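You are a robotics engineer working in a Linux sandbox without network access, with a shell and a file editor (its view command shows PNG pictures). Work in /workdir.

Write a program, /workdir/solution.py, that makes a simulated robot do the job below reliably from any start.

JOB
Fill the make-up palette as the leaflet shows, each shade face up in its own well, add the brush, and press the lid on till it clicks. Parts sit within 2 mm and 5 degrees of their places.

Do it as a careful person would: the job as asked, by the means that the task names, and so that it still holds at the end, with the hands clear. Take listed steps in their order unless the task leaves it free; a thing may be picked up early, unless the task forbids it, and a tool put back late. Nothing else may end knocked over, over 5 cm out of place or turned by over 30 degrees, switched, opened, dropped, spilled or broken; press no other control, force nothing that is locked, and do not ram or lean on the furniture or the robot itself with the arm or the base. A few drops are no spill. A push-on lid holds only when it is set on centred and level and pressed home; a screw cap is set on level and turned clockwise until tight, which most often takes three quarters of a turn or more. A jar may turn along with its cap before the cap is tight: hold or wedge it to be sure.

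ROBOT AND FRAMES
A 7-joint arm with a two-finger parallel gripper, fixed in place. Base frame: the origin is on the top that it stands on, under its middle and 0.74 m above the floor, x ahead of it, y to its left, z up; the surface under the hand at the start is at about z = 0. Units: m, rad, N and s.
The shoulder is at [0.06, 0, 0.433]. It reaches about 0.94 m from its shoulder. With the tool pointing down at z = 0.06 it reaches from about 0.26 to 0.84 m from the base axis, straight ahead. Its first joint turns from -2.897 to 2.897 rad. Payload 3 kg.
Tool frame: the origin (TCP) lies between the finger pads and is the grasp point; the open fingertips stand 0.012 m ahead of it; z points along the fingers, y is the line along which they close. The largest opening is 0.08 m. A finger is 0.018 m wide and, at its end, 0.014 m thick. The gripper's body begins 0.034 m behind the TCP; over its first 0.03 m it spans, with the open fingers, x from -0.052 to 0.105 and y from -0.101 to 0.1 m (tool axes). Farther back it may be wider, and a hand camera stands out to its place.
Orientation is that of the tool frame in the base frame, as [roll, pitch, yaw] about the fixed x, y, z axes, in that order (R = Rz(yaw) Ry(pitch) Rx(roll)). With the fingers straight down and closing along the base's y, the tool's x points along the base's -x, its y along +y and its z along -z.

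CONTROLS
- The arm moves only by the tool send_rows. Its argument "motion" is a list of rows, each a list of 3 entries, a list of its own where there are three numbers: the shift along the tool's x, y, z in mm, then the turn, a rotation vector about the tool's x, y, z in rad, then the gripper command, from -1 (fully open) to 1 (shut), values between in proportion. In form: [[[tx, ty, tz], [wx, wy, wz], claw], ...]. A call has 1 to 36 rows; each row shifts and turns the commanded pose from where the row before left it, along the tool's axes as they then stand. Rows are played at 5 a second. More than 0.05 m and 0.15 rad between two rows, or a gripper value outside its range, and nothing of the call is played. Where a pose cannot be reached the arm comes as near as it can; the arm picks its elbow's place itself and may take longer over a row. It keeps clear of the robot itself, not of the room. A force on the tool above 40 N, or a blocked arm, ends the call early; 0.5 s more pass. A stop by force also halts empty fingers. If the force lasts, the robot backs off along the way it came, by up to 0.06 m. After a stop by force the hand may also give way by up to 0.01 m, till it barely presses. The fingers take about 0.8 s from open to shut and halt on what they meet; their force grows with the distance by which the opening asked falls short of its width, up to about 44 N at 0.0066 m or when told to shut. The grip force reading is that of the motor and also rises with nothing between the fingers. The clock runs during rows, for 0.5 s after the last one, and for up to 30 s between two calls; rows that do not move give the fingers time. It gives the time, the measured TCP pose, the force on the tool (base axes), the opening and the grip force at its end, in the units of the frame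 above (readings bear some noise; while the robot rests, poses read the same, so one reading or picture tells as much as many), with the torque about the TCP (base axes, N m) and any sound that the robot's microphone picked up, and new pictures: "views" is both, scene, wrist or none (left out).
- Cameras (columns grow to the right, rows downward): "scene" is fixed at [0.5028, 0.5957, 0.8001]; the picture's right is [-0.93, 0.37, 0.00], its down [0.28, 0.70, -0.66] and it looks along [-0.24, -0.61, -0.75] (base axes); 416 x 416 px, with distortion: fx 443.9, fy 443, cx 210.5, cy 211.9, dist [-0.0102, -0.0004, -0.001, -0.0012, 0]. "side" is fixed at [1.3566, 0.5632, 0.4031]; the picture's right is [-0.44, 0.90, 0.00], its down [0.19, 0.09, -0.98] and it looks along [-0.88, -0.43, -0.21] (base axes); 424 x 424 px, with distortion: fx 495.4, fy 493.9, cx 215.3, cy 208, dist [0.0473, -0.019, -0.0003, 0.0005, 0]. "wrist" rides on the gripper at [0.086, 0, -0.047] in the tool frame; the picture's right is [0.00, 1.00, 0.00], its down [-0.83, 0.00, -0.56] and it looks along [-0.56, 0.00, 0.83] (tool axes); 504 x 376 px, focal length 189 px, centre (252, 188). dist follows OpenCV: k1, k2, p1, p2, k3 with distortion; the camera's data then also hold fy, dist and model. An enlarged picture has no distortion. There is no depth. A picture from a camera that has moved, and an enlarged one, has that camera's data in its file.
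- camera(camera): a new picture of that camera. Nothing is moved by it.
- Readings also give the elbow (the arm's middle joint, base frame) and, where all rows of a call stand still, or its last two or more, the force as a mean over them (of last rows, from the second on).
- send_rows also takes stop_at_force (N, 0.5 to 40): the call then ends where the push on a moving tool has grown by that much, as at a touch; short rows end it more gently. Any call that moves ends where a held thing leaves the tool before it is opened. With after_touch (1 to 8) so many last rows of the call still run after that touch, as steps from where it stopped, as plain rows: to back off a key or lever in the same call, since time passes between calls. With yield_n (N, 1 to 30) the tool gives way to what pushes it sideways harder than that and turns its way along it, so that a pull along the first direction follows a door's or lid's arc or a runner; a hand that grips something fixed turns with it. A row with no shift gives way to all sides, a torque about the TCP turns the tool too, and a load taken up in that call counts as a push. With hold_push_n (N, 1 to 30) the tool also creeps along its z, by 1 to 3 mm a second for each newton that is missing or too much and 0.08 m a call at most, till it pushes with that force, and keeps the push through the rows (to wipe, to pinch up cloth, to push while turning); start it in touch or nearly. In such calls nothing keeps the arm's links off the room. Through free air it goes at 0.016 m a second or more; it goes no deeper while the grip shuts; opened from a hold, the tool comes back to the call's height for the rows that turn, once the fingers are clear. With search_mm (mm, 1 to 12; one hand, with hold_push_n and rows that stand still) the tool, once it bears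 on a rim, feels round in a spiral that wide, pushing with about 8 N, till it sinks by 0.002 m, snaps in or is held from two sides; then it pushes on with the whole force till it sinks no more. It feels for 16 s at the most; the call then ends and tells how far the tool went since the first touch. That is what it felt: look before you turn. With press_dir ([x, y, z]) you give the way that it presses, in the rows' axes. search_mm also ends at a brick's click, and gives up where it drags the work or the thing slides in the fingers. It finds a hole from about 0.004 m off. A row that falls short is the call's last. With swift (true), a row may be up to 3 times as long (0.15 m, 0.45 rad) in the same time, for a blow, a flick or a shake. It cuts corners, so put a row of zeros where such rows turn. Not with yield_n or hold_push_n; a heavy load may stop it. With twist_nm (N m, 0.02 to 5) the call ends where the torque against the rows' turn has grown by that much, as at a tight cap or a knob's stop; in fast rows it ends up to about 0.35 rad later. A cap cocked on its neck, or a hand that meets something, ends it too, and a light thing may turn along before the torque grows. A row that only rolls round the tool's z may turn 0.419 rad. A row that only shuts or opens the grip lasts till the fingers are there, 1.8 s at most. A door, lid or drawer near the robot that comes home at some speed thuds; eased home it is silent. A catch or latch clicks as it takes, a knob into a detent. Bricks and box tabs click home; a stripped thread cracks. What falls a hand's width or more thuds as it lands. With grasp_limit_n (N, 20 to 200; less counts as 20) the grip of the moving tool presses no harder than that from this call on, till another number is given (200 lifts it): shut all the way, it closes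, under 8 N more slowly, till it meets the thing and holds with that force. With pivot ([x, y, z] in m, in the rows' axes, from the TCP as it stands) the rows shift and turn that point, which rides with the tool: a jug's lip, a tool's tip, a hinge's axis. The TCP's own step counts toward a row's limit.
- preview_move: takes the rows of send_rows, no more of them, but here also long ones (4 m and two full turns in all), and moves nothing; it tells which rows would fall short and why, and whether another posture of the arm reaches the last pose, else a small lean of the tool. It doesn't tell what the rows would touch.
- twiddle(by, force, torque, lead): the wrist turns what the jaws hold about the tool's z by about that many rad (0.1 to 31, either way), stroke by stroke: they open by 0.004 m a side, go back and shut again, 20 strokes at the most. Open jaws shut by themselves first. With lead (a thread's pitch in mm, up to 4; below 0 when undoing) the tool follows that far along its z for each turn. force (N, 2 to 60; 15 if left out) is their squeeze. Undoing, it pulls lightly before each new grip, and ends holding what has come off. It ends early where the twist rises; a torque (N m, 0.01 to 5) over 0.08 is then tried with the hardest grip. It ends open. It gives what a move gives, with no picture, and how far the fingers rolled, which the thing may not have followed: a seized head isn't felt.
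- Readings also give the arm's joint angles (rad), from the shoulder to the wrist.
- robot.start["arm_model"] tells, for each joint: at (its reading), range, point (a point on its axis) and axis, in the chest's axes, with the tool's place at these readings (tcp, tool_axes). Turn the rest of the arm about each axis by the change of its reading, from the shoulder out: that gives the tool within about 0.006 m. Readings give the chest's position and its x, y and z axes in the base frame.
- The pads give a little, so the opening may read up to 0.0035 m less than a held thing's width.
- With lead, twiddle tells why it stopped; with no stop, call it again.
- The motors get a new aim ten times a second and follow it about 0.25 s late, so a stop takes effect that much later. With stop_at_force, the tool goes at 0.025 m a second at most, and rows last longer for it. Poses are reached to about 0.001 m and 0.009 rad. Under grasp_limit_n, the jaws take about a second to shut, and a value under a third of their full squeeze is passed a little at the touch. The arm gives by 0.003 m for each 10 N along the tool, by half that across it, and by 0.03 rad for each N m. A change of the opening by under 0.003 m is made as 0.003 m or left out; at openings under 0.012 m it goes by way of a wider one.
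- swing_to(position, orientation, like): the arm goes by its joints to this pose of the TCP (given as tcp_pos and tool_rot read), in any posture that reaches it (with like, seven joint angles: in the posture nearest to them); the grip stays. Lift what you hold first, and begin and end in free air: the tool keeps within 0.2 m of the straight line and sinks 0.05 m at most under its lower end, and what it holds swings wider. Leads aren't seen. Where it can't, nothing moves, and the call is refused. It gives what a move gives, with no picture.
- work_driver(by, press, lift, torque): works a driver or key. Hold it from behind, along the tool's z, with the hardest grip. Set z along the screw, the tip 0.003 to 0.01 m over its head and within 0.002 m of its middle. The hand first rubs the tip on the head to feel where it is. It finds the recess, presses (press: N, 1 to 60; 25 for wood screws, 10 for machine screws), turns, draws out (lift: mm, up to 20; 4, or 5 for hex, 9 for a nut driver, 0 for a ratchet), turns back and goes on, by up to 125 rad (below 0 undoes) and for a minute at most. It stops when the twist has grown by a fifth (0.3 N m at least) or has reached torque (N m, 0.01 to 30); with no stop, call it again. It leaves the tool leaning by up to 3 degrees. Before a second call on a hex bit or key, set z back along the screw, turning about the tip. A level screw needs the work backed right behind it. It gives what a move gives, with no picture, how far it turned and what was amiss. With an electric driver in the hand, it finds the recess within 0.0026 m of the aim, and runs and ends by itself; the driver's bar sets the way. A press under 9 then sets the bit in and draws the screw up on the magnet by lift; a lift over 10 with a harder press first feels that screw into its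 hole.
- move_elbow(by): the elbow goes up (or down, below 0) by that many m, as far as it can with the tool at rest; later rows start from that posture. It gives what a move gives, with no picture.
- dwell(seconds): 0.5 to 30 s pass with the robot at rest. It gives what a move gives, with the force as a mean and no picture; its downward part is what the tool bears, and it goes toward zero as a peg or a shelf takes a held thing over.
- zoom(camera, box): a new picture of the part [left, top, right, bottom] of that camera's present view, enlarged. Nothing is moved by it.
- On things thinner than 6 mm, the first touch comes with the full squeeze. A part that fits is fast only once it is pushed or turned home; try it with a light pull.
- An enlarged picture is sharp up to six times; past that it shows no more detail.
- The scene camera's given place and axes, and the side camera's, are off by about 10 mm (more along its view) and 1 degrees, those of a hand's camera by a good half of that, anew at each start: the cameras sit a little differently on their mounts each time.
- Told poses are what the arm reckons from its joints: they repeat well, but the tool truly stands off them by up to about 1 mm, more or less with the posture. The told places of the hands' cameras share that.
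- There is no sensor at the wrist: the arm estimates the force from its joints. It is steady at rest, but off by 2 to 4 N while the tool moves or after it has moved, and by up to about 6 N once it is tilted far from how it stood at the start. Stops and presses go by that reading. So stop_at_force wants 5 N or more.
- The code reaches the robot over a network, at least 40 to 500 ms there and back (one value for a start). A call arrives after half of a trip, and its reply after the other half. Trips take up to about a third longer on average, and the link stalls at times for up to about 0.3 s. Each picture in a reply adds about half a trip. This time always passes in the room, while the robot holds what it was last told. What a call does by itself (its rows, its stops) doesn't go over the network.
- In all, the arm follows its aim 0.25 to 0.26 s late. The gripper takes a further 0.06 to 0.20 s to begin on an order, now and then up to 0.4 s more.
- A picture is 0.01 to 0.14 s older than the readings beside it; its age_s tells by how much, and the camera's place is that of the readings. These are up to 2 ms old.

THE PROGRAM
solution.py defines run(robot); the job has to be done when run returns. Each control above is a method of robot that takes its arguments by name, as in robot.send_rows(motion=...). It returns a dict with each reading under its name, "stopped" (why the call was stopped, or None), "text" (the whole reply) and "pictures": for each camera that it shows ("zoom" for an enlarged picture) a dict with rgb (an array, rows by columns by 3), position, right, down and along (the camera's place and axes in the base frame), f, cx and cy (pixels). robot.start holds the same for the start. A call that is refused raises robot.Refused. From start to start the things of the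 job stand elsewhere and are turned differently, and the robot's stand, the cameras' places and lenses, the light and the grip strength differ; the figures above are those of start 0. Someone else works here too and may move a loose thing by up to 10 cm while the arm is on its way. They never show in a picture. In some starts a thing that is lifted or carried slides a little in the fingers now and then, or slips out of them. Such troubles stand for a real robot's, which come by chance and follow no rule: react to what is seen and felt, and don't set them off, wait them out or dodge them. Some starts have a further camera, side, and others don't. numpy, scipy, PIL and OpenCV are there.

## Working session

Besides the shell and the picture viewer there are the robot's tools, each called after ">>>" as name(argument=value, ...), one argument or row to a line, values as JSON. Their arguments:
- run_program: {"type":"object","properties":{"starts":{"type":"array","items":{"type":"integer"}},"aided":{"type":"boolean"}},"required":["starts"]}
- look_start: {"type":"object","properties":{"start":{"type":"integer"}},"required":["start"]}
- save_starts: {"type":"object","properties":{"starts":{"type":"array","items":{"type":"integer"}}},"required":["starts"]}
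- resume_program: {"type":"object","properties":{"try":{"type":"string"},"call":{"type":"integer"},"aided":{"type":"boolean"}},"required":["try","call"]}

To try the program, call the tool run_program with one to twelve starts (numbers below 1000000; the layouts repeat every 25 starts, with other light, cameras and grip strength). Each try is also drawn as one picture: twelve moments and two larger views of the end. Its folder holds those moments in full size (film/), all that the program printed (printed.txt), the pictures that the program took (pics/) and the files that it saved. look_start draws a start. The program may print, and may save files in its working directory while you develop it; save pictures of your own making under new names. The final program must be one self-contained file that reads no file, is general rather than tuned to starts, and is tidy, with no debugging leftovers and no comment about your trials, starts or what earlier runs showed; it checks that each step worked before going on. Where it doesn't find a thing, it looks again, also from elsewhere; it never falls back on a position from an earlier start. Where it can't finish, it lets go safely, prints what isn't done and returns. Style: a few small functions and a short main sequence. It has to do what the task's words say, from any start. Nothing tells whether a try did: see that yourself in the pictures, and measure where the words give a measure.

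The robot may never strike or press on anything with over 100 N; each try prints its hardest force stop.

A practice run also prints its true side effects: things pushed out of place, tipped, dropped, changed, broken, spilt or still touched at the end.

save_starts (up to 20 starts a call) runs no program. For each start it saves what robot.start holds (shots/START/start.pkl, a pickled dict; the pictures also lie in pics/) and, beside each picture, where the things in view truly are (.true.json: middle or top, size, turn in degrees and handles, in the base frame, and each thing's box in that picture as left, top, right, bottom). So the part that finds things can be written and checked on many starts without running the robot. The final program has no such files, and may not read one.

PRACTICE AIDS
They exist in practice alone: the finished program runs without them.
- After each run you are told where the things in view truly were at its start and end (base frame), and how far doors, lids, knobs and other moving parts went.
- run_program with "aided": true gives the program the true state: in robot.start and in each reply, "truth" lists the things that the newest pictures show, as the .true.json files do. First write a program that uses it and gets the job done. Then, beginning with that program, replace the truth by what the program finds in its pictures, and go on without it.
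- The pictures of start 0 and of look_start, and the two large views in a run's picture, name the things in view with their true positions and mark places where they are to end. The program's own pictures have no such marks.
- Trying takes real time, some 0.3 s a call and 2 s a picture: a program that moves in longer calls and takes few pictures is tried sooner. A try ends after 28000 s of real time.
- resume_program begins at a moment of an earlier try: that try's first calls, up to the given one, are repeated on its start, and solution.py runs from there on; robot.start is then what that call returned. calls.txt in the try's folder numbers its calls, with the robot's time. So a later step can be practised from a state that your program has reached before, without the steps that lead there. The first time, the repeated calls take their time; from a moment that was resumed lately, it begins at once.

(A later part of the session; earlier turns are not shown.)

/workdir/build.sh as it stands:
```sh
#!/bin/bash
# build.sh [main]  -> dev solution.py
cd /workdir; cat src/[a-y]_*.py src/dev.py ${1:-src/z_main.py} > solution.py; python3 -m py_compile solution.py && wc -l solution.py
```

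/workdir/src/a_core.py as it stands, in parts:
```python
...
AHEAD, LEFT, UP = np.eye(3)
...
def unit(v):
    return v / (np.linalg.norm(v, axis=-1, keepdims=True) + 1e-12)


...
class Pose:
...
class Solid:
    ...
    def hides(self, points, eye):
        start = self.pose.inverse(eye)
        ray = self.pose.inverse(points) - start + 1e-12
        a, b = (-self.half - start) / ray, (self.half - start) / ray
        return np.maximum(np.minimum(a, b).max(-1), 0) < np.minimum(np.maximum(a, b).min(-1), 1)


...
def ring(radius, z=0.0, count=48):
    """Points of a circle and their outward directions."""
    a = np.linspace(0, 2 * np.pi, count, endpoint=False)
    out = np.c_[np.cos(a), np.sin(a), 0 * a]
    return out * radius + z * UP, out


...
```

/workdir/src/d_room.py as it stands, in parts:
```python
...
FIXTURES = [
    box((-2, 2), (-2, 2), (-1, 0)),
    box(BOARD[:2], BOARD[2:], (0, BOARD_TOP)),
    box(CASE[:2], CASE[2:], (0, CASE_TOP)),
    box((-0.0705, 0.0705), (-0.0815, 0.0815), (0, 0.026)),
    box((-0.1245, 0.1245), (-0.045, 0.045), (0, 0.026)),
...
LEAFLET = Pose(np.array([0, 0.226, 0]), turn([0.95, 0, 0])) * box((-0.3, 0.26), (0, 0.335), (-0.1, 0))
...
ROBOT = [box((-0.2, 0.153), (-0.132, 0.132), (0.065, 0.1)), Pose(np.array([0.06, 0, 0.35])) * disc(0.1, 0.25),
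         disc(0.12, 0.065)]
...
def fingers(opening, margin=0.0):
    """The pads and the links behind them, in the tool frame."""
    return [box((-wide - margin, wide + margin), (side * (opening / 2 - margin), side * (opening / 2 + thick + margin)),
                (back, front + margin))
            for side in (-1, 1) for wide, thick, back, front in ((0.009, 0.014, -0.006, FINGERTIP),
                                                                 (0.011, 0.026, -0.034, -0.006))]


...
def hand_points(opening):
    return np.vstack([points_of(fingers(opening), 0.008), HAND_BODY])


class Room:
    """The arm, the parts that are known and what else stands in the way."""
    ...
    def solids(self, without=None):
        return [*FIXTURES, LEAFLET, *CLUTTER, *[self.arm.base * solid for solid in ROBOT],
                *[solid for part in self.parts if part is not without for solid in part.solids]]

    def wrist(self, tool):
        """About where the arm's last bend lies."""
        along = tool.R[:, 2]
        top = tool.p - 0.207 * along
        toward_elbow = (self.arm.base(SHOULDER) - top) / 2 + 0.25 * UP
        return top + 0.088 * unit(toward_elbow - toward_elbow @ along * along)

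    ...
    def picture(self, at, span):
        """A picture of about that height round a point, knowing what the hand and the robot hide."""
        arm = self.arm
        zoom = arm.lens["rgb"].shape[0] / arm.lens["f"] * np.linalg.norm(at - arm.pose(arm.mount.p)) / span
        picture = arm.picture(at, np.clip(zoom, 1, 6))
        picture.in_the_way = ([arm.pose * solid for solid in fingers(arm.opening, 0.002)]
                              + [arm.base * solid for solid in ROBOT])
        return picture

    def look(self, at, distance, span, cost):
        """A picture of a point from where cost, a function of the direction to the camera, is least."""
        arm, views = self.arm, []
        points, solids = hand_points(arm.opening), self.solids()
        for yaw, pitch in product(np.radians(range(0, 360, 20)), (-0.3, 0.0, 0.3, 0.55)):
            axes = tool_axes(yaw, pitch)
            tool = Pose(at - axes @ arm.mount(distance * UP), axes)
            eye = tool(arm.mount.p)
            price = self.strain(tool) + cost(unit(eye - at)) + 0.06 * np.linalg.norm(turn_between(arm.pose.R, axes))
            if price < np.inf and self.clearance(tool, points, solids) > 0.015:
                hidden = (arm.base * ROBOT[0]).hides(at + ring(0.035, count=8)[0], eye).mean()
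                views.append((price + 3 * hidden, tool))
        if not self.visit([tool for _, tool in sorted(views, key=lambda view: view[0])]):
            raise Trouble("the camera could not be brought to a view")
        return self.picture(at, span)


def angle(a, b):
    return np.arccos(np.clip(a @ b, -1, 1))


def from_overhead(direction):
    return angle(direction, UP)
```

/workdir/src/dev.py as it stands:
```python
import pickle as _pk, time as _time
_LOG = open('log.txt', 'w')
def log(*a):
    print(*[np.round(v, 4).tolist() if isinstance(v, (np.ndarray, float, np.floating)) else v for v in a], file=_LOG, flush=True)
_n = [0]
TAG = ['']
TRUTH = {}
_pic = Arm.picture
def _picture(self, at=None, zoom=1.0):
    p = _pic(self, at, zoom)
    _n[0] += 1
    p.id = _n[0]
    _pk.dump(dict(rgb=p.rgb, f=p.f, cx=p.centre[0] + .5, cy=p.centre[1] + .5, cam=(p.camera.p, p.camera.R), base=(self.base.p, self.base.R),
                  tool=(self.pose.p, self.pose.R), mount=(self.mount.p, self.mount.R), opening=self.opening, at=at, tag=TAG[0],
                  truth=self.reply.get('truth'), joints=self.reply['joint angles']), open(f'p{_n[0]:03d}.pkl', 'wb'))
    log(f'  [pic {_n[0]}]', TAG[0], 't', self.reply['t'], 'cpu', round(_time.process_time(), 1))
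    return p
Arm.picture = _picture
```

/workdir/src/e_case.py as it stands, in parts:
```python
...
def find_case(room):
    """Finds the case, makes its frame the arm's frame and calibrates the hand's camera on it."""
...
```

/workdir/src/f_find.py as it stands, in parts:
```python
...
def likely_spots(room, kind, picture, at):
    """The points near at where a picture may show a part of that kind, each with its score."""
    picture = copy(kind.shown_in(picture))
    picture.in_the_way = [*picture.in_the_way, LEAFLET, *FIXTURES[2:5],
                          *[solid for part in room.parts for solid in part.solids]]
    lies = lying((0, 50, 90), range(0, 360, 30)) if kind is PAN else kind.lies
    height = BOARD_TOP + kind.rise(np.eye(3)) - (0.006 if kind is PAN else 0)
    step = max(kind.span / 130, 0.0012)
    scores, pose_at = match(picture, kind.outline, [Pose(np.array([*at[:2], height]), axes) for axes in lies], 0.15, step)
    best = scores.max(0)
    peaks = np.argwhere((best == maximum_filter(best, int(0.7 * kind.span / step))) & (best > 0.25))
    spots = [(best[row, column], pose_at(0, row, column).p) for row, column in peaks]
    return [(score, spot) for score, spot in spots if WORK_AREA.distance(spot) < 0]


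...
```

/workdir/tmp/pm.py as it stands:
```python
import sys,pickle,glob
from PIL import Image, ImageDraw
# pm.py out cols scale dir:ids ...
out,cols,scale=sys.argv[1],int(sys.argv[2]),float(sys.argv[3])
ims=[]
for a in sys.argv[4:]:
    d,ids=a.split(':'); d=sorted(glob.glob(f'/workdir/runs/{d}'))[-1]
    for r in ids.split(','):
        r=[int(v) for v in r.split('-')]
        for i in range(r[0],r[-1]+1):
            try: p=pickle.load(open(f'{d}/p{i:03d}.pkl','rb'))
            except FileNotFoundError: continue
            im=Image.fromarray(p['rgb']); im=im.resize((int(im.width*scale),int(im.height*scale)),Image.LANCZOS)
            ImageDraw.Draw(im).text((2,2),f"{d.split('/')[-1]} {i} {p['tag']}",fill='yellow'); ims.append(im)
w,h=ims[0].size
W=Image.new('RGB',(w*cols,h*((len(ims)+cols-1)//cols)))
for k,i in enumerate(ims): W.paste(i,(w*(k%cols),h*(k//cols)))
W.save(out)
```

View /workdir/tmp/m.png

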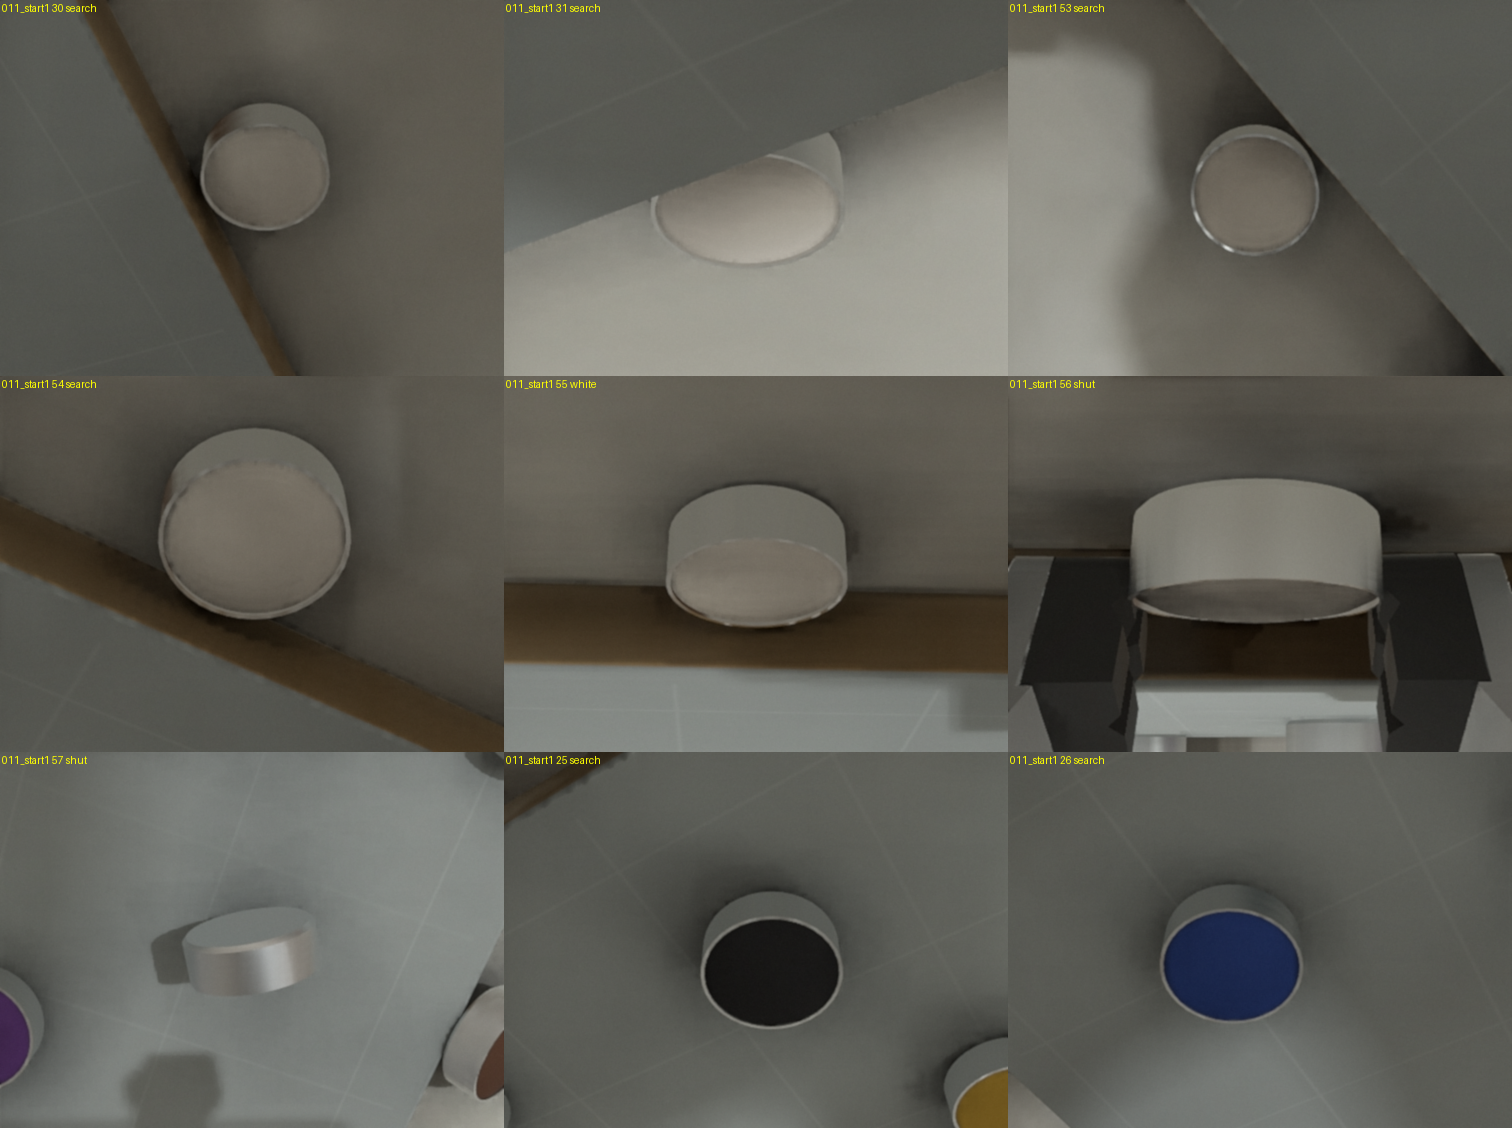

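```bash
cd /workdir; python3 - <<'E'
s=open('src/d_room.py').read()
s=s.replace('''        picture.in_the_way = ([arm.pose * solid for solid in fingers(arm.opening, 0.002)]
                              + [arm.base * solid for solid in ROBOT])
        return picture
''','''        picture.in_the_way = [arm.pose * solid for solid in fingers(arm.opening, 0.002)] + self.screens()
        return picture
''')
s=s.replace('''    def wrist(self''','''    def screens(self):
        """The fixed things that may hide a part."""
        return [*[Pose(-0.003 * UP) * solid for solid in FIXTURES[1:3]], LEAFLET,
                *[self.arm.base * solid for solid in ROBOT]]

    def wrist(self''')
s=s.replace('''        points, solids = hand_points(arm.opening), self.solids()
        for yaw, pitch in product(np.radians(range(0, 360, 20)), (-0.3, 0.0, 0.3, 0.55)):''','''        points, solids, around = hand_points(arm.opening), self.solids(), at + ring(0.02, count=12)[0]
        for yaw, pitch in product(np.radians(range(0, 360, 20)), (-0.4, -0.2, 0.0, 0.3, 0.55)):''')
s=s.replace('''                hidden = (arm.base * ROBOT[0]).hides(at + ring(0.035, count=8)[0], eye).mean()
''','''                hidden = np.any([solid.hides(around, eye) for solid in self.screens()], axis=0).mean()
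''')
open('src/d_room.py','w').write(s)
s=open('src/f_find.py').read()
s=s.replace("[*picture.in_the_way, LEAFLET, *FIXTURES[2:5],","[*picture.in_the_way, *FIXTURES[2:5],")
open('src/f_find.py','w').write(s)
E
cat > tmp/main3.py <<'E'

def run(robot):
    room = Room(robot)
    T = {t['name']: t for t in robot.start['truth']}
    find_case(room)
    for t in room.arm.reply.get('truth') or []: T[t['name']] = t
    _pk.dump(T, open('truth.pkl', 'wb'))
    for name, t in T.items():
        if 'eyeshadow pan' in name and (name.startswith('white') or t['tilt'] > 80):
            at = room.arm.base(np.array(t['centre'])); TAG[0] = name
            room.look(at, 0.157, 0.084, lambda d: abs(from_overhead(d) - 0.45))
            seen = []
            for k in range(4):
                p = room.look(at, 0.13, 0.05, lambda d: 3 * abs(from_overhead(d) - 0.95) + sum(max(0.9 - angle(d, o), 0) for o in seen) * 2)
                seen.append(unit(p.camera.p - at))
E
./build.sh tmp/main3.py
```

```text
1312 solution.py
```

>>> run_program(
  starts=[59,61,64,67,69,71,84,55,63],
  aided=true,
)

```text
start 59: the program crashed; ended at 162 s after 107 calls; force stops 0; side effects: none; picture: runs/012_start59/film.png
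truly, at the start (base frame, m): white eyeshadow pan middle [0.288, 0.146, 0.005], turned 74.0 degrees; gold eyeshadow pan middle [0.46, -0.038, 0.024], turned 144.0 degrees; orange eyeshadow pan middle [0.445, 0.088, 0.024], turned 3.0 degrees; pink eyeshadow pan middle [0.57, -0.025, 0.024], turned -58.0 degrees; purple eyeshadow pan middle [0.243, 0.091, 0.005], turned 126.0 degrees; brown eyeshadow pan middle [0.407, 0.246, 0.006], turned 117.0 degrees; teal eyeshadow pan middle [0.4, 0.123, 0.024], turned -149.0 degrees; blue eyeshadow pan middle [0.487, 0.131, 0.024], turned -87.0 degrees; black eyeshadow pan middle [0.586, 0.123, 0.024], turned -24.0 degrees; berry blusher pan middle [0.05, -0.22, 0.023], turned -137.0 degrees; peach blusher pan middle [0.107, -0.163, 0.023], turned -134.0 degrees; small eyeshadow brush middle [0.512, -0.106, 0.024], turned 9.0 degrees; clear palette lid middle [0.172, -0.368, 0.036], turned 32.0 degrees; empty palette case middle [0.294, -0.082, 0.025], turned -135.0 degrees; palette work board middle [0.322, -0.11, 0.013], turned -135.0 degrees
truly, at the end (base frame, m): white eyeshadow pan middle [0.288, 0.146, 0.005], turned 74.0 degrees; gold eyeshadow pan middle [0.46, -0.038, 0.024], turned 144.0 degrees; orange eyeshadow pan middle [0.445, 0.088, 0.024], turned 3.0 degrees; pink eyeshadow pan middle [0.57, -0.025, 0.024], turned -58.0 degrees; purple eyeshadow pan middle [0.243, 0.091, 0.005], turned 126.0 degrees; brown eyeshadow pan middle [0.407, 0.246, 0.006], turned 117.0 degrees; teal eyeshadow pan middle [0.4, 0.123, 0.024], turned -149.0 degrees; blue eyeshadow pan middle [0.487, 0.131, 0.024], turned -87.0 degrees; black eyeshadow pan middle [0.586, 0.123, 0.024], turned -24.0 degrees; berry blusher pan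 middle [0.05, -0.22, 0.023], turned -137.0 degrees; peach blusher pan middle [0.107, -0.163, 0.023], turned -134.0 degrees; small eyeshadow brush middle [0.512, -0.106, 0.024], turned 9.0 degrees; clear palette lid middle [0.172, -0.368, 0.036], turned 32.0 degrees; empty palette case middle [0.294, -0.082, 0.025], turned -135.0 degrees; palette work board middle [0.322, -0.11, 0.013], turned -135.0 degrees; palette leaflet middle [0.524, -0.311, 0.133], turned -135.0 degrees
Traceback (most recent call last):
  File "solution.py", line 1302, in run
    find_case(room)
    ~~~~~~~~~^^^^^^
  File "solution.py", line 791, in find_case
    raise Trouble("the case was not found")
<run_path>.Trouble: the case was not found

start 61: the program ran to its end; ended at 88 s after 50 calls; force stops 0; side effects: none; picture: runs/012_start61/film.png
truly, at the start (base frame, m): white eyeshadow pan middle [0.25, 0.776, 0.014], turned -59.0 degrees; gold eyeshadow pan middle [0.369, 0.581, 0.024], turned 149.0 degrees; orange eyeshadow pan middle [0.138, 0.491, 0.024], turned -86.0 degrees; pink eyeshadow pan middle [0.447, 0.662, 0.024], turned 4.0 degrees; purple eyeshadow pan middle [0.099, 0.742, 0.005], turned 0.0 degrees; brown eyeshadow pan middle [0.086, 0.534, 0.006], turned 40.0 degrees; teal eyeshadow pan middle [0.14, 0.573, 0.024], turned -105.0 degrees; blue eyeshadow pan middle [0.226, 0.64, 0.024], turned 95.0 degrees; black eyeshadow pan middle [0.385, 0.689, 0.024], turned -117.0 degrees; berry blusher pan middle [0.269, 0.052, 0.023], turned -161.0 degrees; peach blusher pan middle [0.191, 0.21, 0.023], turned -89.0 degrees; small eyeshadow brush middle [0.424, 0.477, 0.024], turned 159.0 degrees; clear palette lid middle [0.396, 0.157, 0.036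], turned -90.0 degrees
truly, at the end (base frame, m): white eyeshadow pan middle [0.25, 0.776, 0.014], turned -59.0 degrees; gold eyeshadow pan middle [0.369, 0.581, 0.024], turned 149.0 degrees; orange eyeshadow pan middle [0.138, 0.491, 0.024], turned -86.0 degrees; pink eyeshadow pan middle [0.447, 0.662, 0.024], turned 4.0 degrees; purple eyeshadow pan middle [0.103, 0.811, 0.005], turned 3.0 degrees; brown eyeshadow pan middle [0.086, 0.534, 0.006], turned 40.0 degrees; teal eyeshadow pan middle [0.14, 0.573, 0.024], turned -105.0 degrees; blue eyeshadow pan middle [0.226, 0.64, 0.024], turned 95.0 degrees; black eyeshadow pan middle [0.385, 0.689, 0.024], turned -117.0 degrees; berry blusher pan middle [0.269, 0.052, 0.023], turned -161.0 degrees; peach blusher pan middle [0.191, 0.21, 0.023], turned -89.0 degrees; small eyeshadow brush middle [0.424, 0.477, 0.024], turned 159.0 degrees; clear palette lid middle [0.396, 0.157, 0.036], turned -90.0 degrees; purple pyjama shorts middle [0.24, 0.986, 0.034], its own corners (two of the hem, then the upper outer ends) [[0.194, 0.996, 0.001], [0.203, 0.867, 0.001], [0.307, 0.868, 0.006], [0.333, 1.016, 0.002]], the middle of its top edge [0.26, 0.91, 0.001], 18% lying open; empty palette case middle [0.266, 0.4, 0.025], turned -90.0 degrees; palette work board middle [0.306, 0.4, 0.013], turned -90.0 degrees

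start 64: the program ran to its end; ended at 62 s after 37 calls; force stops 0; side effects: none; picture: runs/012_start64/film.png
truly, at the start (base frame, m): white eyeshadow pan middle [0.391, -0.107, 0.005], turned 99.0 degrees; gold eyeshadow pan middle [0.473, -0.423, 0.024], turned -17.0 degrees; orange eyeshadow pan middle [0.449, -0.107, 0.006], turned -34.0 degrees; pink eyeshadow pan middle [0.54, -0.318, 0.024], turned 64.0 degrees; purple eyeshadow pan middle [0.609, -0.149, 0.024], turned -7.0 degrees; brown eyeshadow pan middle [0.526, -0.117, 0.006], turned -178.0 degrees; teal eyeshadow pan middle [0.515, -0.184, 0.024], turned -49.0 degrees; blue eyeshadow pan middle [0.497, -0.252, 0.024], turned -107.0 degrees; black eyeshadow pan middle [0.558, -0.371, 0.024], turned -62.0 degrees; berry blusher pan middle [0.03, -0.191, 0.023], turned 178.0 degrees; peach blusher pan middle [0.11, -0.191, 0.023], turned -179.0 degrees; small eyeshadow brush middle [0.352, -0.422, 0.024], turned -119.0 degrees; clear palette lid middle [0.057, -0.396, 0.036], turned 180.0 degrees; empty palette case middle [0.3, -0.266, 0.025], turned 180.0 degrees; palette work board middle [0.3, -0.306, 0.013], turned 180.0 degrees
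truly, at the end (base frame, m): white eyeshadow pan middle [0.391, -0.107, 0.005], turned 99.0 degrees; gold eyeshadow pan middle [0.473, -0.423, 0.024], turned -17.0 degrees; orange eyeshadow pan middle [0.449, -0.107, 0.006], turned -34.0 degrees; pink eyeshadow pan middle [0.54, -0.318, 0.024], turned 64.0 degrees; purple eyeshadow pan middle [0.609, -0.149, 0.024], turned -7.0 degrees; brown eyeshadow pan middle [0.526, -0.117, 0.006], turned -178.0 degrees; teal eyeshadow pan middle [0.515, -0.184, 0.024], turned -49.0 degrees; blue eyeshadow pan middle [0.497, -0.252, 0.024], turned -107.0 degrees; black eyeshadow pan middle [0.558, -0.371, 0.024], turned -62.0 degrees; berry blusher pan middle [0.03, -0.191, 0.023], turned 178.0 degrees; peach blusher pan middle [0.11, -0.191, 0.023], turned -179.0 degrees; small eyeshadow brush middle [0.352, -0.422, 0.024], turned -119.0 degrees; clear palette lid middle [0.057, -0.396, 0.036], turned 180.0 degrees; empty palette case middle [0.3, -0.266, 0.025], turned 180.0 degrees; palette work board middle [0.3, -0.306, 0.013], turned 180.0 degrees

start 67: the program crashed; ended at 173 s after 119 calls; force stops 0; side effects: none; picture: runs/012_start67/film.png
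truly, at the start (base frame, m): white eyeshadow pan middle [0.28, 0.102, 0.015], turned -20.0 degrees; gold eyeshadow pan middle [0.489, -0.067, 0.024], turned -175.0 degrees; orange eyeshadow pan middle [0.321, 0.142, 0.015], turned 142.0 degrees; pink eyeshadow pan middle [0.535, 0.106, 0.024], turned -148.0 degrees; purple eyeshadow pan middle [0.328, 0.052, 0.024], turned 28.0 degrees; brown eyeshadow pan middle [0.443, 0.132, 0.024], turned -46.0 degrees; teal eyeshadow pan middle [0.369, 0.223, 0.005], turned -162.0 degrees; blue eyeshadow pan middle [0.187, 0.05, 0.006], turned -50.0 degrees; black eyeshadow pan middle [0.552, -0.019, 0.024], turned 51.0 degrees; berry blusher pan middle [0.015, -0.255, 0.023], turned -137.0 degrees; peach blusher pan middle [0.071, -0.199, 0.023], turned -134.0 degrees; small eyeshadow brush middle [0.4, -0.218, 0.024], turned -149.0 degrees; clear palette lid middle [0.114, -0.395, 0.036], turned -134.0 degrees; palette leaflet middle [0.489, -0.347, 0.133], turned -135.0 degrees; palette work board middle [0.287, -0.146, 0.013], turned -135.0 degrees; empty palette case middle [0.259, -0.117, 0.025], turned -135.0 degrees
truly, at the end (base frame, m): white eyeshadow pan middle [0.28, 0.102, 0.015], turned -20.0 degrees; gold eyeshadow pan middle [0.489, -0.067, 0.024], turned -175.0 degrees; orange eyeshadow pan middle [0.321, 0.142, 0.015], turned 142.0 degrees; pink eyeshadow pan middle [0.535, 0.106, 0.024], turned -148.0 degrees; purple eyeshadow pan middle [0.328, 0.052, 0.024], turned 28.0 degrees; brown eyeshadow pan middle [0.443, 0.132, 0.024], turned -46.0 degrees; teal eyeshadow pan middle [0.369, 0.223, 0.005], turned -162.0 degrees; blue eyeshadow pan middle [0.187, 0.05, 0.006], turned -50.0 degrees; black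 eyeshadow pan middle [0.552, -0.019, 0.024], turned 51.0 degrees; berry blusher pan middle [0.015, -0.255, 0.023], turned -137.0 degrees; peach blusher pan middle [0.071, -0.199, 0.023], turned -134.0 degrees; small eyeshadow brush middle [0.4, -0.218, 0.024], turned -149.0 degrees; clear palette lid middle [0.114, -0.395, 0.036], turned -134.0 degrees; empty palette case middle [0.259, -0.117, 0.025], turned -135.0 degrees; palette work board middle [0.287, -0.146, 0.013], turned -135.0 degrees; palette leaflet middle [0.489, -0.347, 0.133], turned -135.0 degrees
Traceback (most recent call last):
  File "solution.py", line 1302, in run
    find_case(room)
    ~~~~~~~~~^^^^^^
  File "solution.py", line 791, in find_case
    raise Trouble("the case was not found")
<run_path>.Trouble: the case was not found

start 69: the program ran to its end; ended at 94 s after 70 calls; force stops 0; side effects: none; picture: runs/012_start69/film.png
truly, at the start (base frame, m): white eyeshadow pan middle [0.271, 0.422, 0.024], turned 174.0 degrees; gold eyeshadow pan middle [0.449, 0.303, 0.024], turned -1.0 degrees; orange eyeshadow pan middle [0.102, 0.23, 0.006], turned 155.0 degrees; pink eyeshadow pan middle [0.387, 0.418, 0.024], turned 64.0 degrees; purple eyeshadow pan middle [0.237, 0.351, 0.024], turned 20.0 degrees; brown eyeshadow pan middle [0.209, 0.504, 0.005], turned -173.0 degrees; teal eyeshadow pan middle [0.096, 0.394, 0.006], turned 58.0 degrees; blue eyeshadow pan middle [0.165, 0.331, 0.024], turned -116.0 degrees; black eyeshadow pan middle [0.376, 0.351, 0.024], turned 10.0 degrees; berry blusher pan middle [0.191, -0.17, 0.023], turned -92.0 degrees; peach blusher pan middle [0.191, -0.09, 0.023], turned -89.0 degrees; small eyeshadow brush middle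 [0.294, 0.308, 0.024], turned -82.0 degrees; clear palette lid middle [0.396, -0.143, 0.036], turned -90.0 degrees; palette leaflet middle [0.595, 0.104, 0.133], turned -90.0 degrees; palette work board middle [0.306, 0.1, 0.013], turned -90.0 degrees; empty palette case middle [0.266, 0.1, 0.025], turned -90.0 degrees
truly, at the end (base frame, m): white eyeshadow pan middle [0.271, 0.422, 0.024], turned 174.0 degrees; gold eyeshadow pan middle [0.449, 0.303, 0.024], turned -1.0 degrees; orange eyeshadow pan middle [0.102, 0.23, 0.006], turned 155.0 degrees; pink eyeshadow pan middle [0.387, 0.418, 0.024], turned 64.0 degrees; purple eyeshadow pan middle [0.237, 0.351, 0.024], turned 20.0 degrees; brown eyeshadow pan middle [0.209, 0.504, 0.005], turned -173.0 degrees; teal eyeshadow pan middle [0.096, 0.394, 0.006], turned 58.0 degrees; blue eyeshadow pan middle [0.165, 0.331, 0.024], turned -116.0 degrees; black eyeshadow pan middle [0.376, 0.351, 0.024], turned 10.0 degrees; berry blusher pan middle [0.191, -0.17, 0.023], turned -92.0 degrees; peach blusher pan middle [0.191, -0.09, 0.023], turned -89.0 degrees; small eyeshadow brush middle [0.294, 0.308, 0.024], turned -82.0 degrees; clear palette lid middle [0.396, -0.143, 0.036], turned -90.0 degrees; purple pyjama shorts middle [0.24, 0.686, 0.034], its own corners (two of the hem, then the upper outer ends) [[0.194, 0.696, 0.001], [0.203, 0.567, 0.001], [0.307, 0.568, 0.006], [0.333, 0.716, 0.002]], the middle of its top edge [0.26, 0.61, 0.001], 18% lying open; empty palette case middle [0.266, 0.1, 0.025], turned -90.0 degrees; palette work board middle [0.306, 0.1, 0.013], turned -90.0 degrees

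start 71: the program ran to its end; ended at 88 s after 51 calls; force stops 0; side effects: none; picture: runs/012_start71/film.png
truly, at the start (base frame, m): white eyeshadow pan middle [0.726, -0.089, 0.006], turned 6.0 degrees; gold eyeshadow pan middle [0.563, -0.462, 0.024], turned -111.0 degrees; orange eyeshadow pan middle [0.467, -0.096, 0.005], turned -82.0 degrees; pink eyeshadow pan middle [0.759, -0.347, 0.024], turned -30.0 degrees; purple eyeshadow pan middle [0.388, -0.14, 0.024], turned -123.0 degrees; brown eyeshadow pan middle [0.614, -0.21, 0.024], turned 11.0 degrees; teal eyeshadow pan middle [0.518, -0.124, 0.014], turned -82.0 degrees; blue eyeshadow pan middle [0.602, -0.086, 0.006], turned 25.0 degrees; black eyeshadow pan middle [0.644, -0.378, 0.024], turned -116.0 degrees; berry blusher pan middle [0.13, -0.191, 0.023], turned 178.0 degrees; peach blusher pan middle [0.21, -0.191, 0.023], turned -179.0 degrees; small eyeshadow brush middle [0.541, -0.387, 0.024], turned -24.0 degrees; clear palette lid middle [0.122, -0.345, 0.036], turned 21.0 degrees
truly, at the end (base frame, m): white eyeshadow pan middle [0.673, -0.043, 0.006], turned 6.0 degrees; gold eyeshadow pan middle [0.563, -0.462, 0.024], turned -111.0 degrees; orange eyeshadow pan middle [0.467, -0.096, 0.005], turned -82.0 degrees; pink eyeshadow pan middle [0.759, -0.347, 0.024], turned -30.0 degrees; purple eyeshadow pan middle [0.388, -0.14, 0.024], turned -123.0 degrees; brown eyeshadow pan middle [0.614, -0.21, 0.024], turned 11.0 degrees; teal eyeshadow pan middle [0.518, -0.124, 0.014], turned -82.0 degrees; blue eyeshadow pan middle [0.602, -0.086, 0.006], turned 25.0 degrees; black eyeshadow pan middle [0.644, -0.378, 0.024], turned -116.0 degrees; berry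 blusher pan middle [0.13, -0.191, 0.023], turned 178.0 degrees; peach blusher pan middle [0.21, -0.191, 0.023], turned -179.0 degrees; small eyeshadow brush middle [0.541, -0.387, 0.024], turned -24.0 degrees; clear palette lid middle [0.122, -0.345, 0.036], turned 21.0 degrees; empty palette case middle [0.4, -0.266, 0.025], turned 180.0 degrees; palette work board middle [0.4, -0.306, 0.013], turned 180.0 degrees

start 84: the program ran to its end; ended at 166 s after 114 calls; force stops 0; side effects: none; picture: runs/012_start84/film.png
truly, at the start (base frame, m): white eyeshadow pan middle [0.288, 0.146, 0.005], turned 74.0 degrees; gold eyeshadow pan middle [0.46, -0.038, 0.024], turned 144.0 degrees; orange eyeshadow pan middle [0.445, 0.088, 0.024], turned 3.0 degrees; pink eyeshadow pan middle [0.57, -0.025, 0.024], turned -58.0 degrees; purple eyeshadow pan middle [0.243, 0.091, 0.005], turned 126.0 degrees; brown eyeshadow pan middle [0.407, 0.246, 0.006], turned 116.0 degrees; teal eyeshadow pan middle [0.4, 0.123, 0.024], turned -149.0 degrees; blue eyeshadow pan middle [0.487, 0.131, 0.024], turned -87.0 degrees; black eyeshadow pan middle [0.586, 0.122, 0.024], turned -24.0 degrees; berry blusher pan middle [0.05, -0.22, 0.023], turned -137.0 degrees; peach blusher pan middle [0.107, -0.163, 0.023], turned -134.0 degrees; small eyeshadow brush middle [0.512, -0.106, 0.024], turned 9.0 degrees; clear palette lid middle [0.172, -0.368, 0.036], turned 32.0 degrees; purple pyjama shorts middle [0.69, 0.351, 0.034], its own corners (two of the hem, then the upper outer ends) [[0.665, 0.39, 0.001], [0.58, 0.293, 0.001], [0.654, 0.219, 0.006], [0.777, 0.306, 0.002]], the middle of its top edge [0.651, 0.283, 0.001], 18% lying open; empty palette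 case middle [0.294, -0.082, 0.025], turned -135.0 degrees; palette work board middle [0.322, -0.11, 0.013], turned -135.0 degrees
truly, at the end (base frame, m): white eyeshadow pan middle [0.288, 0.146, 0.005], turned 74.0 degrees; gold eyeshadow pan middle [0.46, -0.038, 0.024], turned 144.0 degrees; orange eyeshadow pan middle [0.445, 0.088, 0.024], turned 3.0 degrees; pink eyeshadow pan middle [0.57, -0.025, 0.024], turned -58.0 degrees; purple eyeshadow pan middle [0.243, 0.091, 0.005], turned 126.0 degrees; brown eyeshadow pan middle [0.407, 0.246, 0.006], turned 116.0 degrees; teal eyeshadow pan middle [0.4, 0.123, 0.024], turned -149.0 degrees; blue eyeshadow pan middle [0.487, 0.131, 0.024], turned -87.0 degrees; black eyeshadow pan middle [0.586, 0.122, 0.024], turned -24.0 degrees; berry blusher pan middle [0.05, -0.22, 0.023], turned -137.0 degrees; peach blusher pan middle [0.107, -0.163, 0.023], turned -134.0 degrees; small eyeshadow brush middle [0.512, -0.106, 0.024], turned 9.0 degrees; clear palette lid middle [0.172, -0.368, 0.036], turned 32.0 degrees; empty palette case middle [0.294, -0.082, 0.025], turned -135.0 degrees; palette work board middle [0.322, -0.11, 0.013], turned -135.0 degrees; palette leaflet middle [0.524, -0.312, 0.133], turned -135.0 degrees

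start 55: the program ran to its end; ended at 59 s after 32 calls; force stops 0; side effects: none; picture: runs/012_start55/film.png
truly, at the start (base frame, m): white eyeshadow pan middle [0.435, -0.121, 0.015], turned -180.0 degrees; gold eyeshadow pan middle [0.584, -0.411, 0.024], turned -97.0 degrees; orange eyeshadow pan middle [0.763, -0.267, 0.024], turned -39.0 degrees; pink eyeshadow pan middle [0.785, -0.35, 0.006], turned -32.0 degrees; purple eyeshadow pan middle [0.694, -0.168, 0.024], turned -177.0 degrees; brown eyeshadow pan middle [0.587, -0.101, 0.006], turned 67.0 degrees; teal eyeshadow pan middle [0.786, -0.161, 0.006], turned -17.0 degrees; blue eyeshadow pan middle [0.522, -0.114, 0.006], turned 14.0 degrees; black eyeshadow pan middle [0.671, -0.318, 0.024], turned -32.0 degrees; berry blusher pan middle [0.13, -0.191, 0.023], turned 178.0 degrees; peach blusher pan middle [0.026, -0.257, 0.018], turned 90.0 degrees; small eyeshadow brush middle [0.522, -0.421, 0.024], turned -78.0 degrees; clear palette lid middle [0.157, -0.396, 0.036], turned 180.0 degrees; palette leaflet middle [0.391, -0.596, 0.133], turned -180.0 degrees; palette work board middle [0.4, -0.306, 0.013], turned 180.0 degrees; empty palette case middle [0.4, -0.266, 0.025], turned 180.0 degrees
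truly, at the end (base frame, m): white eyeshadow pan middle [0.435, -0.121, 0.015], turned -180.0 degrees; gold eyeshadow pan middle [0.584, -0.411, 0.024], turned -97.0 degrees; orange eyeshadow pan middle [0.763, -0.267, 0.024], turned -39.0 degrees; pink eyeshadow pan middle [0.785, -0.35, 0.006], turned -32.0 degrees; purple eyeshadow pan middle [0.694, -0.168, 0.024], turned -177.0 degrees; brown eyeshadow pan middle [0.587, -0.101, 0.006], turned 67.0 degrees; teal eyeshadow pan middle [0.786, -0.161, 0.006], turned -17.0 degrees; blue eyeshadow pan middle [0.522, -0.114, 0.006], turned 14.0 degrees; black eyeshadow pan middle [0.671, -0.318, 0.024], turned -32.0 degrees; berry blusher pan middle [0.13, -0.191, 0.023], turned 178.0 degrees; peach blusher pan middle [0.026, -0.257, 0.018], turned 90.0 degrees; small eyeshadow brush middle [0.522, -0.421, 0.024], turned -78.0 degrees; clear palette lid middle [0.157, -0.396, 0.036], turned 180.0 degrees; empty palette case middle [0.4, -0.266, 0.025], turned 180.0 degrees; palette work board middle [0.4, -0.306, 0.013], turned 180.0 degrees

start 63: the program ran to its end; ended at 69 s after 57 calls; force stops 0; side effects: none; picture: runs/012_start63/film.png
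truly, at the start (base frame, m): white eyeshadow pan middle [0.477, 0.144, 0.024], turned -166.0 degrees; gold eyeshadow pan middle [0.549, 0.016, 0.024], turned -149.0 degrees; orange eyeshadow pan middle [0.513, 0.345, 0.006], turned 159.0 degrees; pink eyeshadow pan middle [0.702, 0.157, 0.024], turned 166.0 degrees; purple eyeshadow pan middle [0.404, 0.259, 0.006], turned -9.0 degrees; brown eyeshadow pan middle [0.476, 0.304, 0.015], turned 43.0 degrees; teal eyeshadow pan middle [0.501, 0.211, 0.024], turned -60.0 degrees; blue eyeshadow pan middle [0.561, 0.248, 0.024], turned 96.0 degrees; black eyeshadow pan middle [0.596, 0.09, 0.024], turned 15.0 degrees; berry blusher pan middle [0.267, 0.064, 0.023], turned -50.0 degrees; peach blusher pan middle [0.178, -0.093, 0.023], turned -134.0 degrees; small eyeshadow brush middle [0.564, -0.09, 0.024], turned -121.0 degrees; clear palette lid middle [0.285, -0.275, 0.036], turned -135.0 degrees; palette leaflet middle [0.595, -0.241, 0.133], turned -135.0 degrees; palette work board middle [0.393, -0.039, 0.013], turned -135.0 degrees; empty palette case middle [0.365, -0.011, 0.025], turned -135.0 degrees
truly, at the end (base frame, m): white eyeshadow pan middle [0.477, 0.144, 0.024], turned -166.0 degrees; gold eyeshadow pan middle [0.549, 0.016, 0.024], turned -149.0 degrees; orange eyeshadow pan middle [0.513, 0.345, 0.006], turned 159.0 degrees; pink eyeshadow pan middle [0.702, 0.157, 0.024], turned 166.0 degrees; purple eyeshadow pan middle [0.404, 0.259, 0.006], turned -9.0 degrees; brown eyeshadow pan middle [0.476, 0.304, 0.015], turned 43.0 degrees; teal eyeshadow pan middle [0.501, 0.211, 0.024], turned -60.0 degrees; blue eyeshadow pan middle [0.561, 0.248, 0.024], turned 96.0 degrees; black eyeshadow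 pan middle [0.596, 0.09, 0.024], turned 15.0 degrees; berry blusher pan middle [0.267, 0.064, 0.023], turned -50.0 degrees; peach blusher pan middle [0.178, -0.093, 0.023], turned -134.0 degrees; small eyeshadow brush middle [0.564, -0.09, 0.024], turned -121.0 degrees; clear palette lid middle [0.285, -0.275, 0.036], turned -135.0 degrees; purple pyjama shorts middle [0.76, 0.422, 0.034], its own corners (two of the hem, then the upper outer ends) [[0.736, 0.461, 0.001], [0.65, 0.364, 0.001], [0.725, 0.29, 0.006], [0.848, 0.377, 0.002]], the middle of its top edge [0.721, 0.354, 0.001], 18% lying open; empty palette case middle [0.365, -0.011, 0.025], turned -135.0 degrees; palette work board middle [0.393, -0.039, 0.013], turned -135.0 degrees
```

```bash
cd /workdir; for s in 59 67 84; do echo == $s; grep -v "^     ->" runs/012_start$s/log.txt | cut -c1-130 | head -32; done; python3 tmp/pm.py tmp/m.png 4 0.8 012_start59:2-5 012_start67:2-5
```

```text
== 59
  [pic 1]  t 2.3 cpu 0.3
spot 0.8409000039100647 [0.296, -0.075, 0.032] -2.3562
   visit [0.0622, 0.0227, 0.2076] no
   visit [0.0107, 0.0039, 0.2193] ok
  [pic 2]  t 10.2 cpu 1.8
   elbow [-1.096, -1.625, 1.731, 3.032, 1.473, 1.447, -2.11] [-0.011, 0.317, 0.4031]
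   visit [0.0114, 0.0652, 0.2076] ok
  [pic 3]  t 13.9 cpu 1.8
   elbow [-1.618, -1.276, 1.602, 2.89, 1.52, 1.279, -3.534] [0.1569, 0.2991, 0.5222]
   visit [-0.0508, 0.0425, 0.2076] ok
  [pic 4]  t 19.8 cpu 1.9
   visit [-0.0087, -0.0073, 0.2193] ok
  [pic 5]  t 30.2 cpu 2.0
view 0.8956000208854675 0.0 [0.006, -0.0015, 0.024]
view 0.8393999934196472 0.0 [0.0105, -0.0015, 0.024]
view 0.8845000267028809 0.0 [0.0135, 0.0045, 0.024]
view 0.8618999719619751 0.0 [0.0045, 0.009, 0.024]
  [pic 6]  t 37.6 cpu 3.3
spot 0.63919997215271 [0.2888, -0.0159, 0.032] 2.3562
   elbow [-0.585, -0.841, 1.258, 2.421, 0.614, 1.541, -0.604] [-0.0792, 0.1861, 0.663]
   visit [-0.0332, 0.0573, 0.2076] no
   visit [-0.0057, 0.0098, 0.2193] no
   visit [-0.002, 0.0112, 0.2193] no
   visit [-0.0508, 0.0425, 0.2076] no
   visit [-0.0087, 0.0073, 0.2193] no
   visit [0.0019, 0.0112, 0.2193] ok
  [pic 7]  t 46.2 cpu 4.9
   elbow [-0.955, -1.072, 1.475, 3.033, 1.089, 1.147, -1.3] [-0.0309, 0.2709, 0.5911]
   visit [-0.0662, -0.0001, 0.2076] ok
  [pic 8]  t 51.4 cpu 4.9
   elbow [-1.211, -0.541, 1.335, 2.997, 1.126, 0.59, -3.318] [0.0841, 0.1649, 0.7139]
   visit [-0.0331, -0.0574, 0.2076] no
== 67
  [pic 1]  t 3.3 cpu 0.4
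spot 0.7818999886512756 [0.26, -0.114, 0.032] -2.3562
   visit [0.0108, 0.0004, 0.2189] no
   visit [0.0614, 0.0228, 0.2073] no
   visit [0.0655, 0.0004, 0.2073] no
   visit [0.0103, -0.0033, 0.2189] ok
  [pic 2]  t 10.4 cpu 1.9
   elbow [-1.372, -1.312, 1.585, 3.033, 1.244, 1.288, -1.614] [0.0799, 0.3158, 0.5119]
   visit [0.0324, 0.0569, 0.2073] ok
  [pic 3]  t 15.6 cpu 2.0
   elbow [-1.766, -1.042, 1.545, 2.969, 1.447, 1.054, -3.405] [0.1942, 0.2509, 0.5939]
   visit [-0.0331, 0.0565, 0.2073] ok
  [pic 4]  t 20.8 cpu 2.0
   visit [-0.008, -0.0072, 0.2189] no
   visit [-0.01, -0.0041, 0.2189] no
   visit [-0.0614, -0.0228, 0.2073] no
   visit [-0.005, -0.0095, 0.2189] ok
  [pic 5]  t 31.4 cpu 2.2
view 0.8622000217437744 0.0 [0.0, 0.0, 0.02]
view 0.8482999801635742 0.0 [0.003, -0.003, 0.024]
view 0.7903000116348267 0.0 [0.0075, -0.0015, 0.024]
view 0.8522999882698059 0.0 [0.003, 0.0045, 0.02]
  [pic 6]  t 39.2 cpu 3.5
spot 0.6111999750137329 [0.2588, -0.0519, 0.032] 2.3562
   elbow [-0.754, -1.311, 1.274, 2.379, 0.876, 1.847, -0.881] [-0.1041, 0.262, 0.537]
   visit [0.0015, 0.0107, 0.2189] no
   visit [-0.0504, 0.0418, 0.2073] no
   visit [-0.0499, 0.0856, 0.1908] no
   visit [0.0058, -0.0353, 0.2157] ok
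  [pic 7]  t 45.7 cpu 4.9
   elbow [-0.909, -1.304, 1.682, 2.957, 1.056, 1.269, -1.506] [-0.064, 0.2929, 0.5081]
   visit [-0.0655, -0.0004, 0.2073] ok
== 84
  [pic 1]  t 2.7 cpu 0.4
spot 0.8370000123977661 [0.305, -0.09, 0.032] -2.3562
   visit [0.0628, 0.022, 0.2069] ok
  [pic 2]  t 9.4 cpu 1.9
   elbow [-1.576, -0.78, 1.424, 3.033, 1.318, 0.799, -2.56] [0.1429, 0.213, 0.6661]
   visit [0.0123, 0.0653, 0.2069] ok
  [pic 3]  t 13.3 cpu 2.0
   elbow [-1.686, -0.604, 1.511, 2.88, 1.155, 0.67, -3.438] [0.162, 0.1651, 0.696]
   visit [-0.0326, 0.058, 0.2069] ok
  [pic 4]  t 17.1 cpu 2.0
   elbow [-1.162, -0.166, 0.948, 2.939, 0.417, 0.326, -3.498] [0.12, 0.0309, 0.7531]
   visit [-0.0096, -0.007, 0.2187] ok
  [pic 5]  t 27.6 cpu 2.1
view 0.8697999715805054 0.0 [-0.009, -0.009, 0.028]
view 0.8658000230789185 0.9847 [-0.0065, -0.0218, 0.0281]
view 0.8148000240325928 0.9874 [0.001, -0.025, 0.0284]
view 0.8740000128746033 0.0 [0.0135, -0.0135, 0.024]
  [pic 6]  t 35.0 cpu 3.5
spot 0.6531000137329102 [0.3068, -0.0219, 0.032] 2.3562
   elbow [-0.541, -0.771, 1.227, 2.433, 0.572, 1.504, -0.562] [-0.072, 0.1701, 0.6787]
   visit [-0.0326, 0.058, 0.2069] no
   visit [-0.0052, 0.0107, 0.2187] no
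   visit [-0.0013, 0.0118, 0.2187] ok
  [pic 7]  t 42.0 cpu 4.9
   elbow [0.817, -0.579, -1.051, 3.033, -1.035, 0.927, -0.218] [0.0169, -0.1499, 0.72]
   visit [-0.0665, 0.0008, 0.2069] ok
  [pic 8]  t 46.5 cpu 5.0
   elbow [0.789, -0.394, -1.297, 2.962, -0.951, 0.475, -1.955] [0.0451, -0.1281, 0.7329]
   visit [-0.0339, -0.0572, 0.2069] ok
  [pic 9]  t 51.2 cpu 5.1
   visit [0.0086, -0.0082, 0.2187] ok
  [pic 10]  t 61.9 cpu 5.1
```

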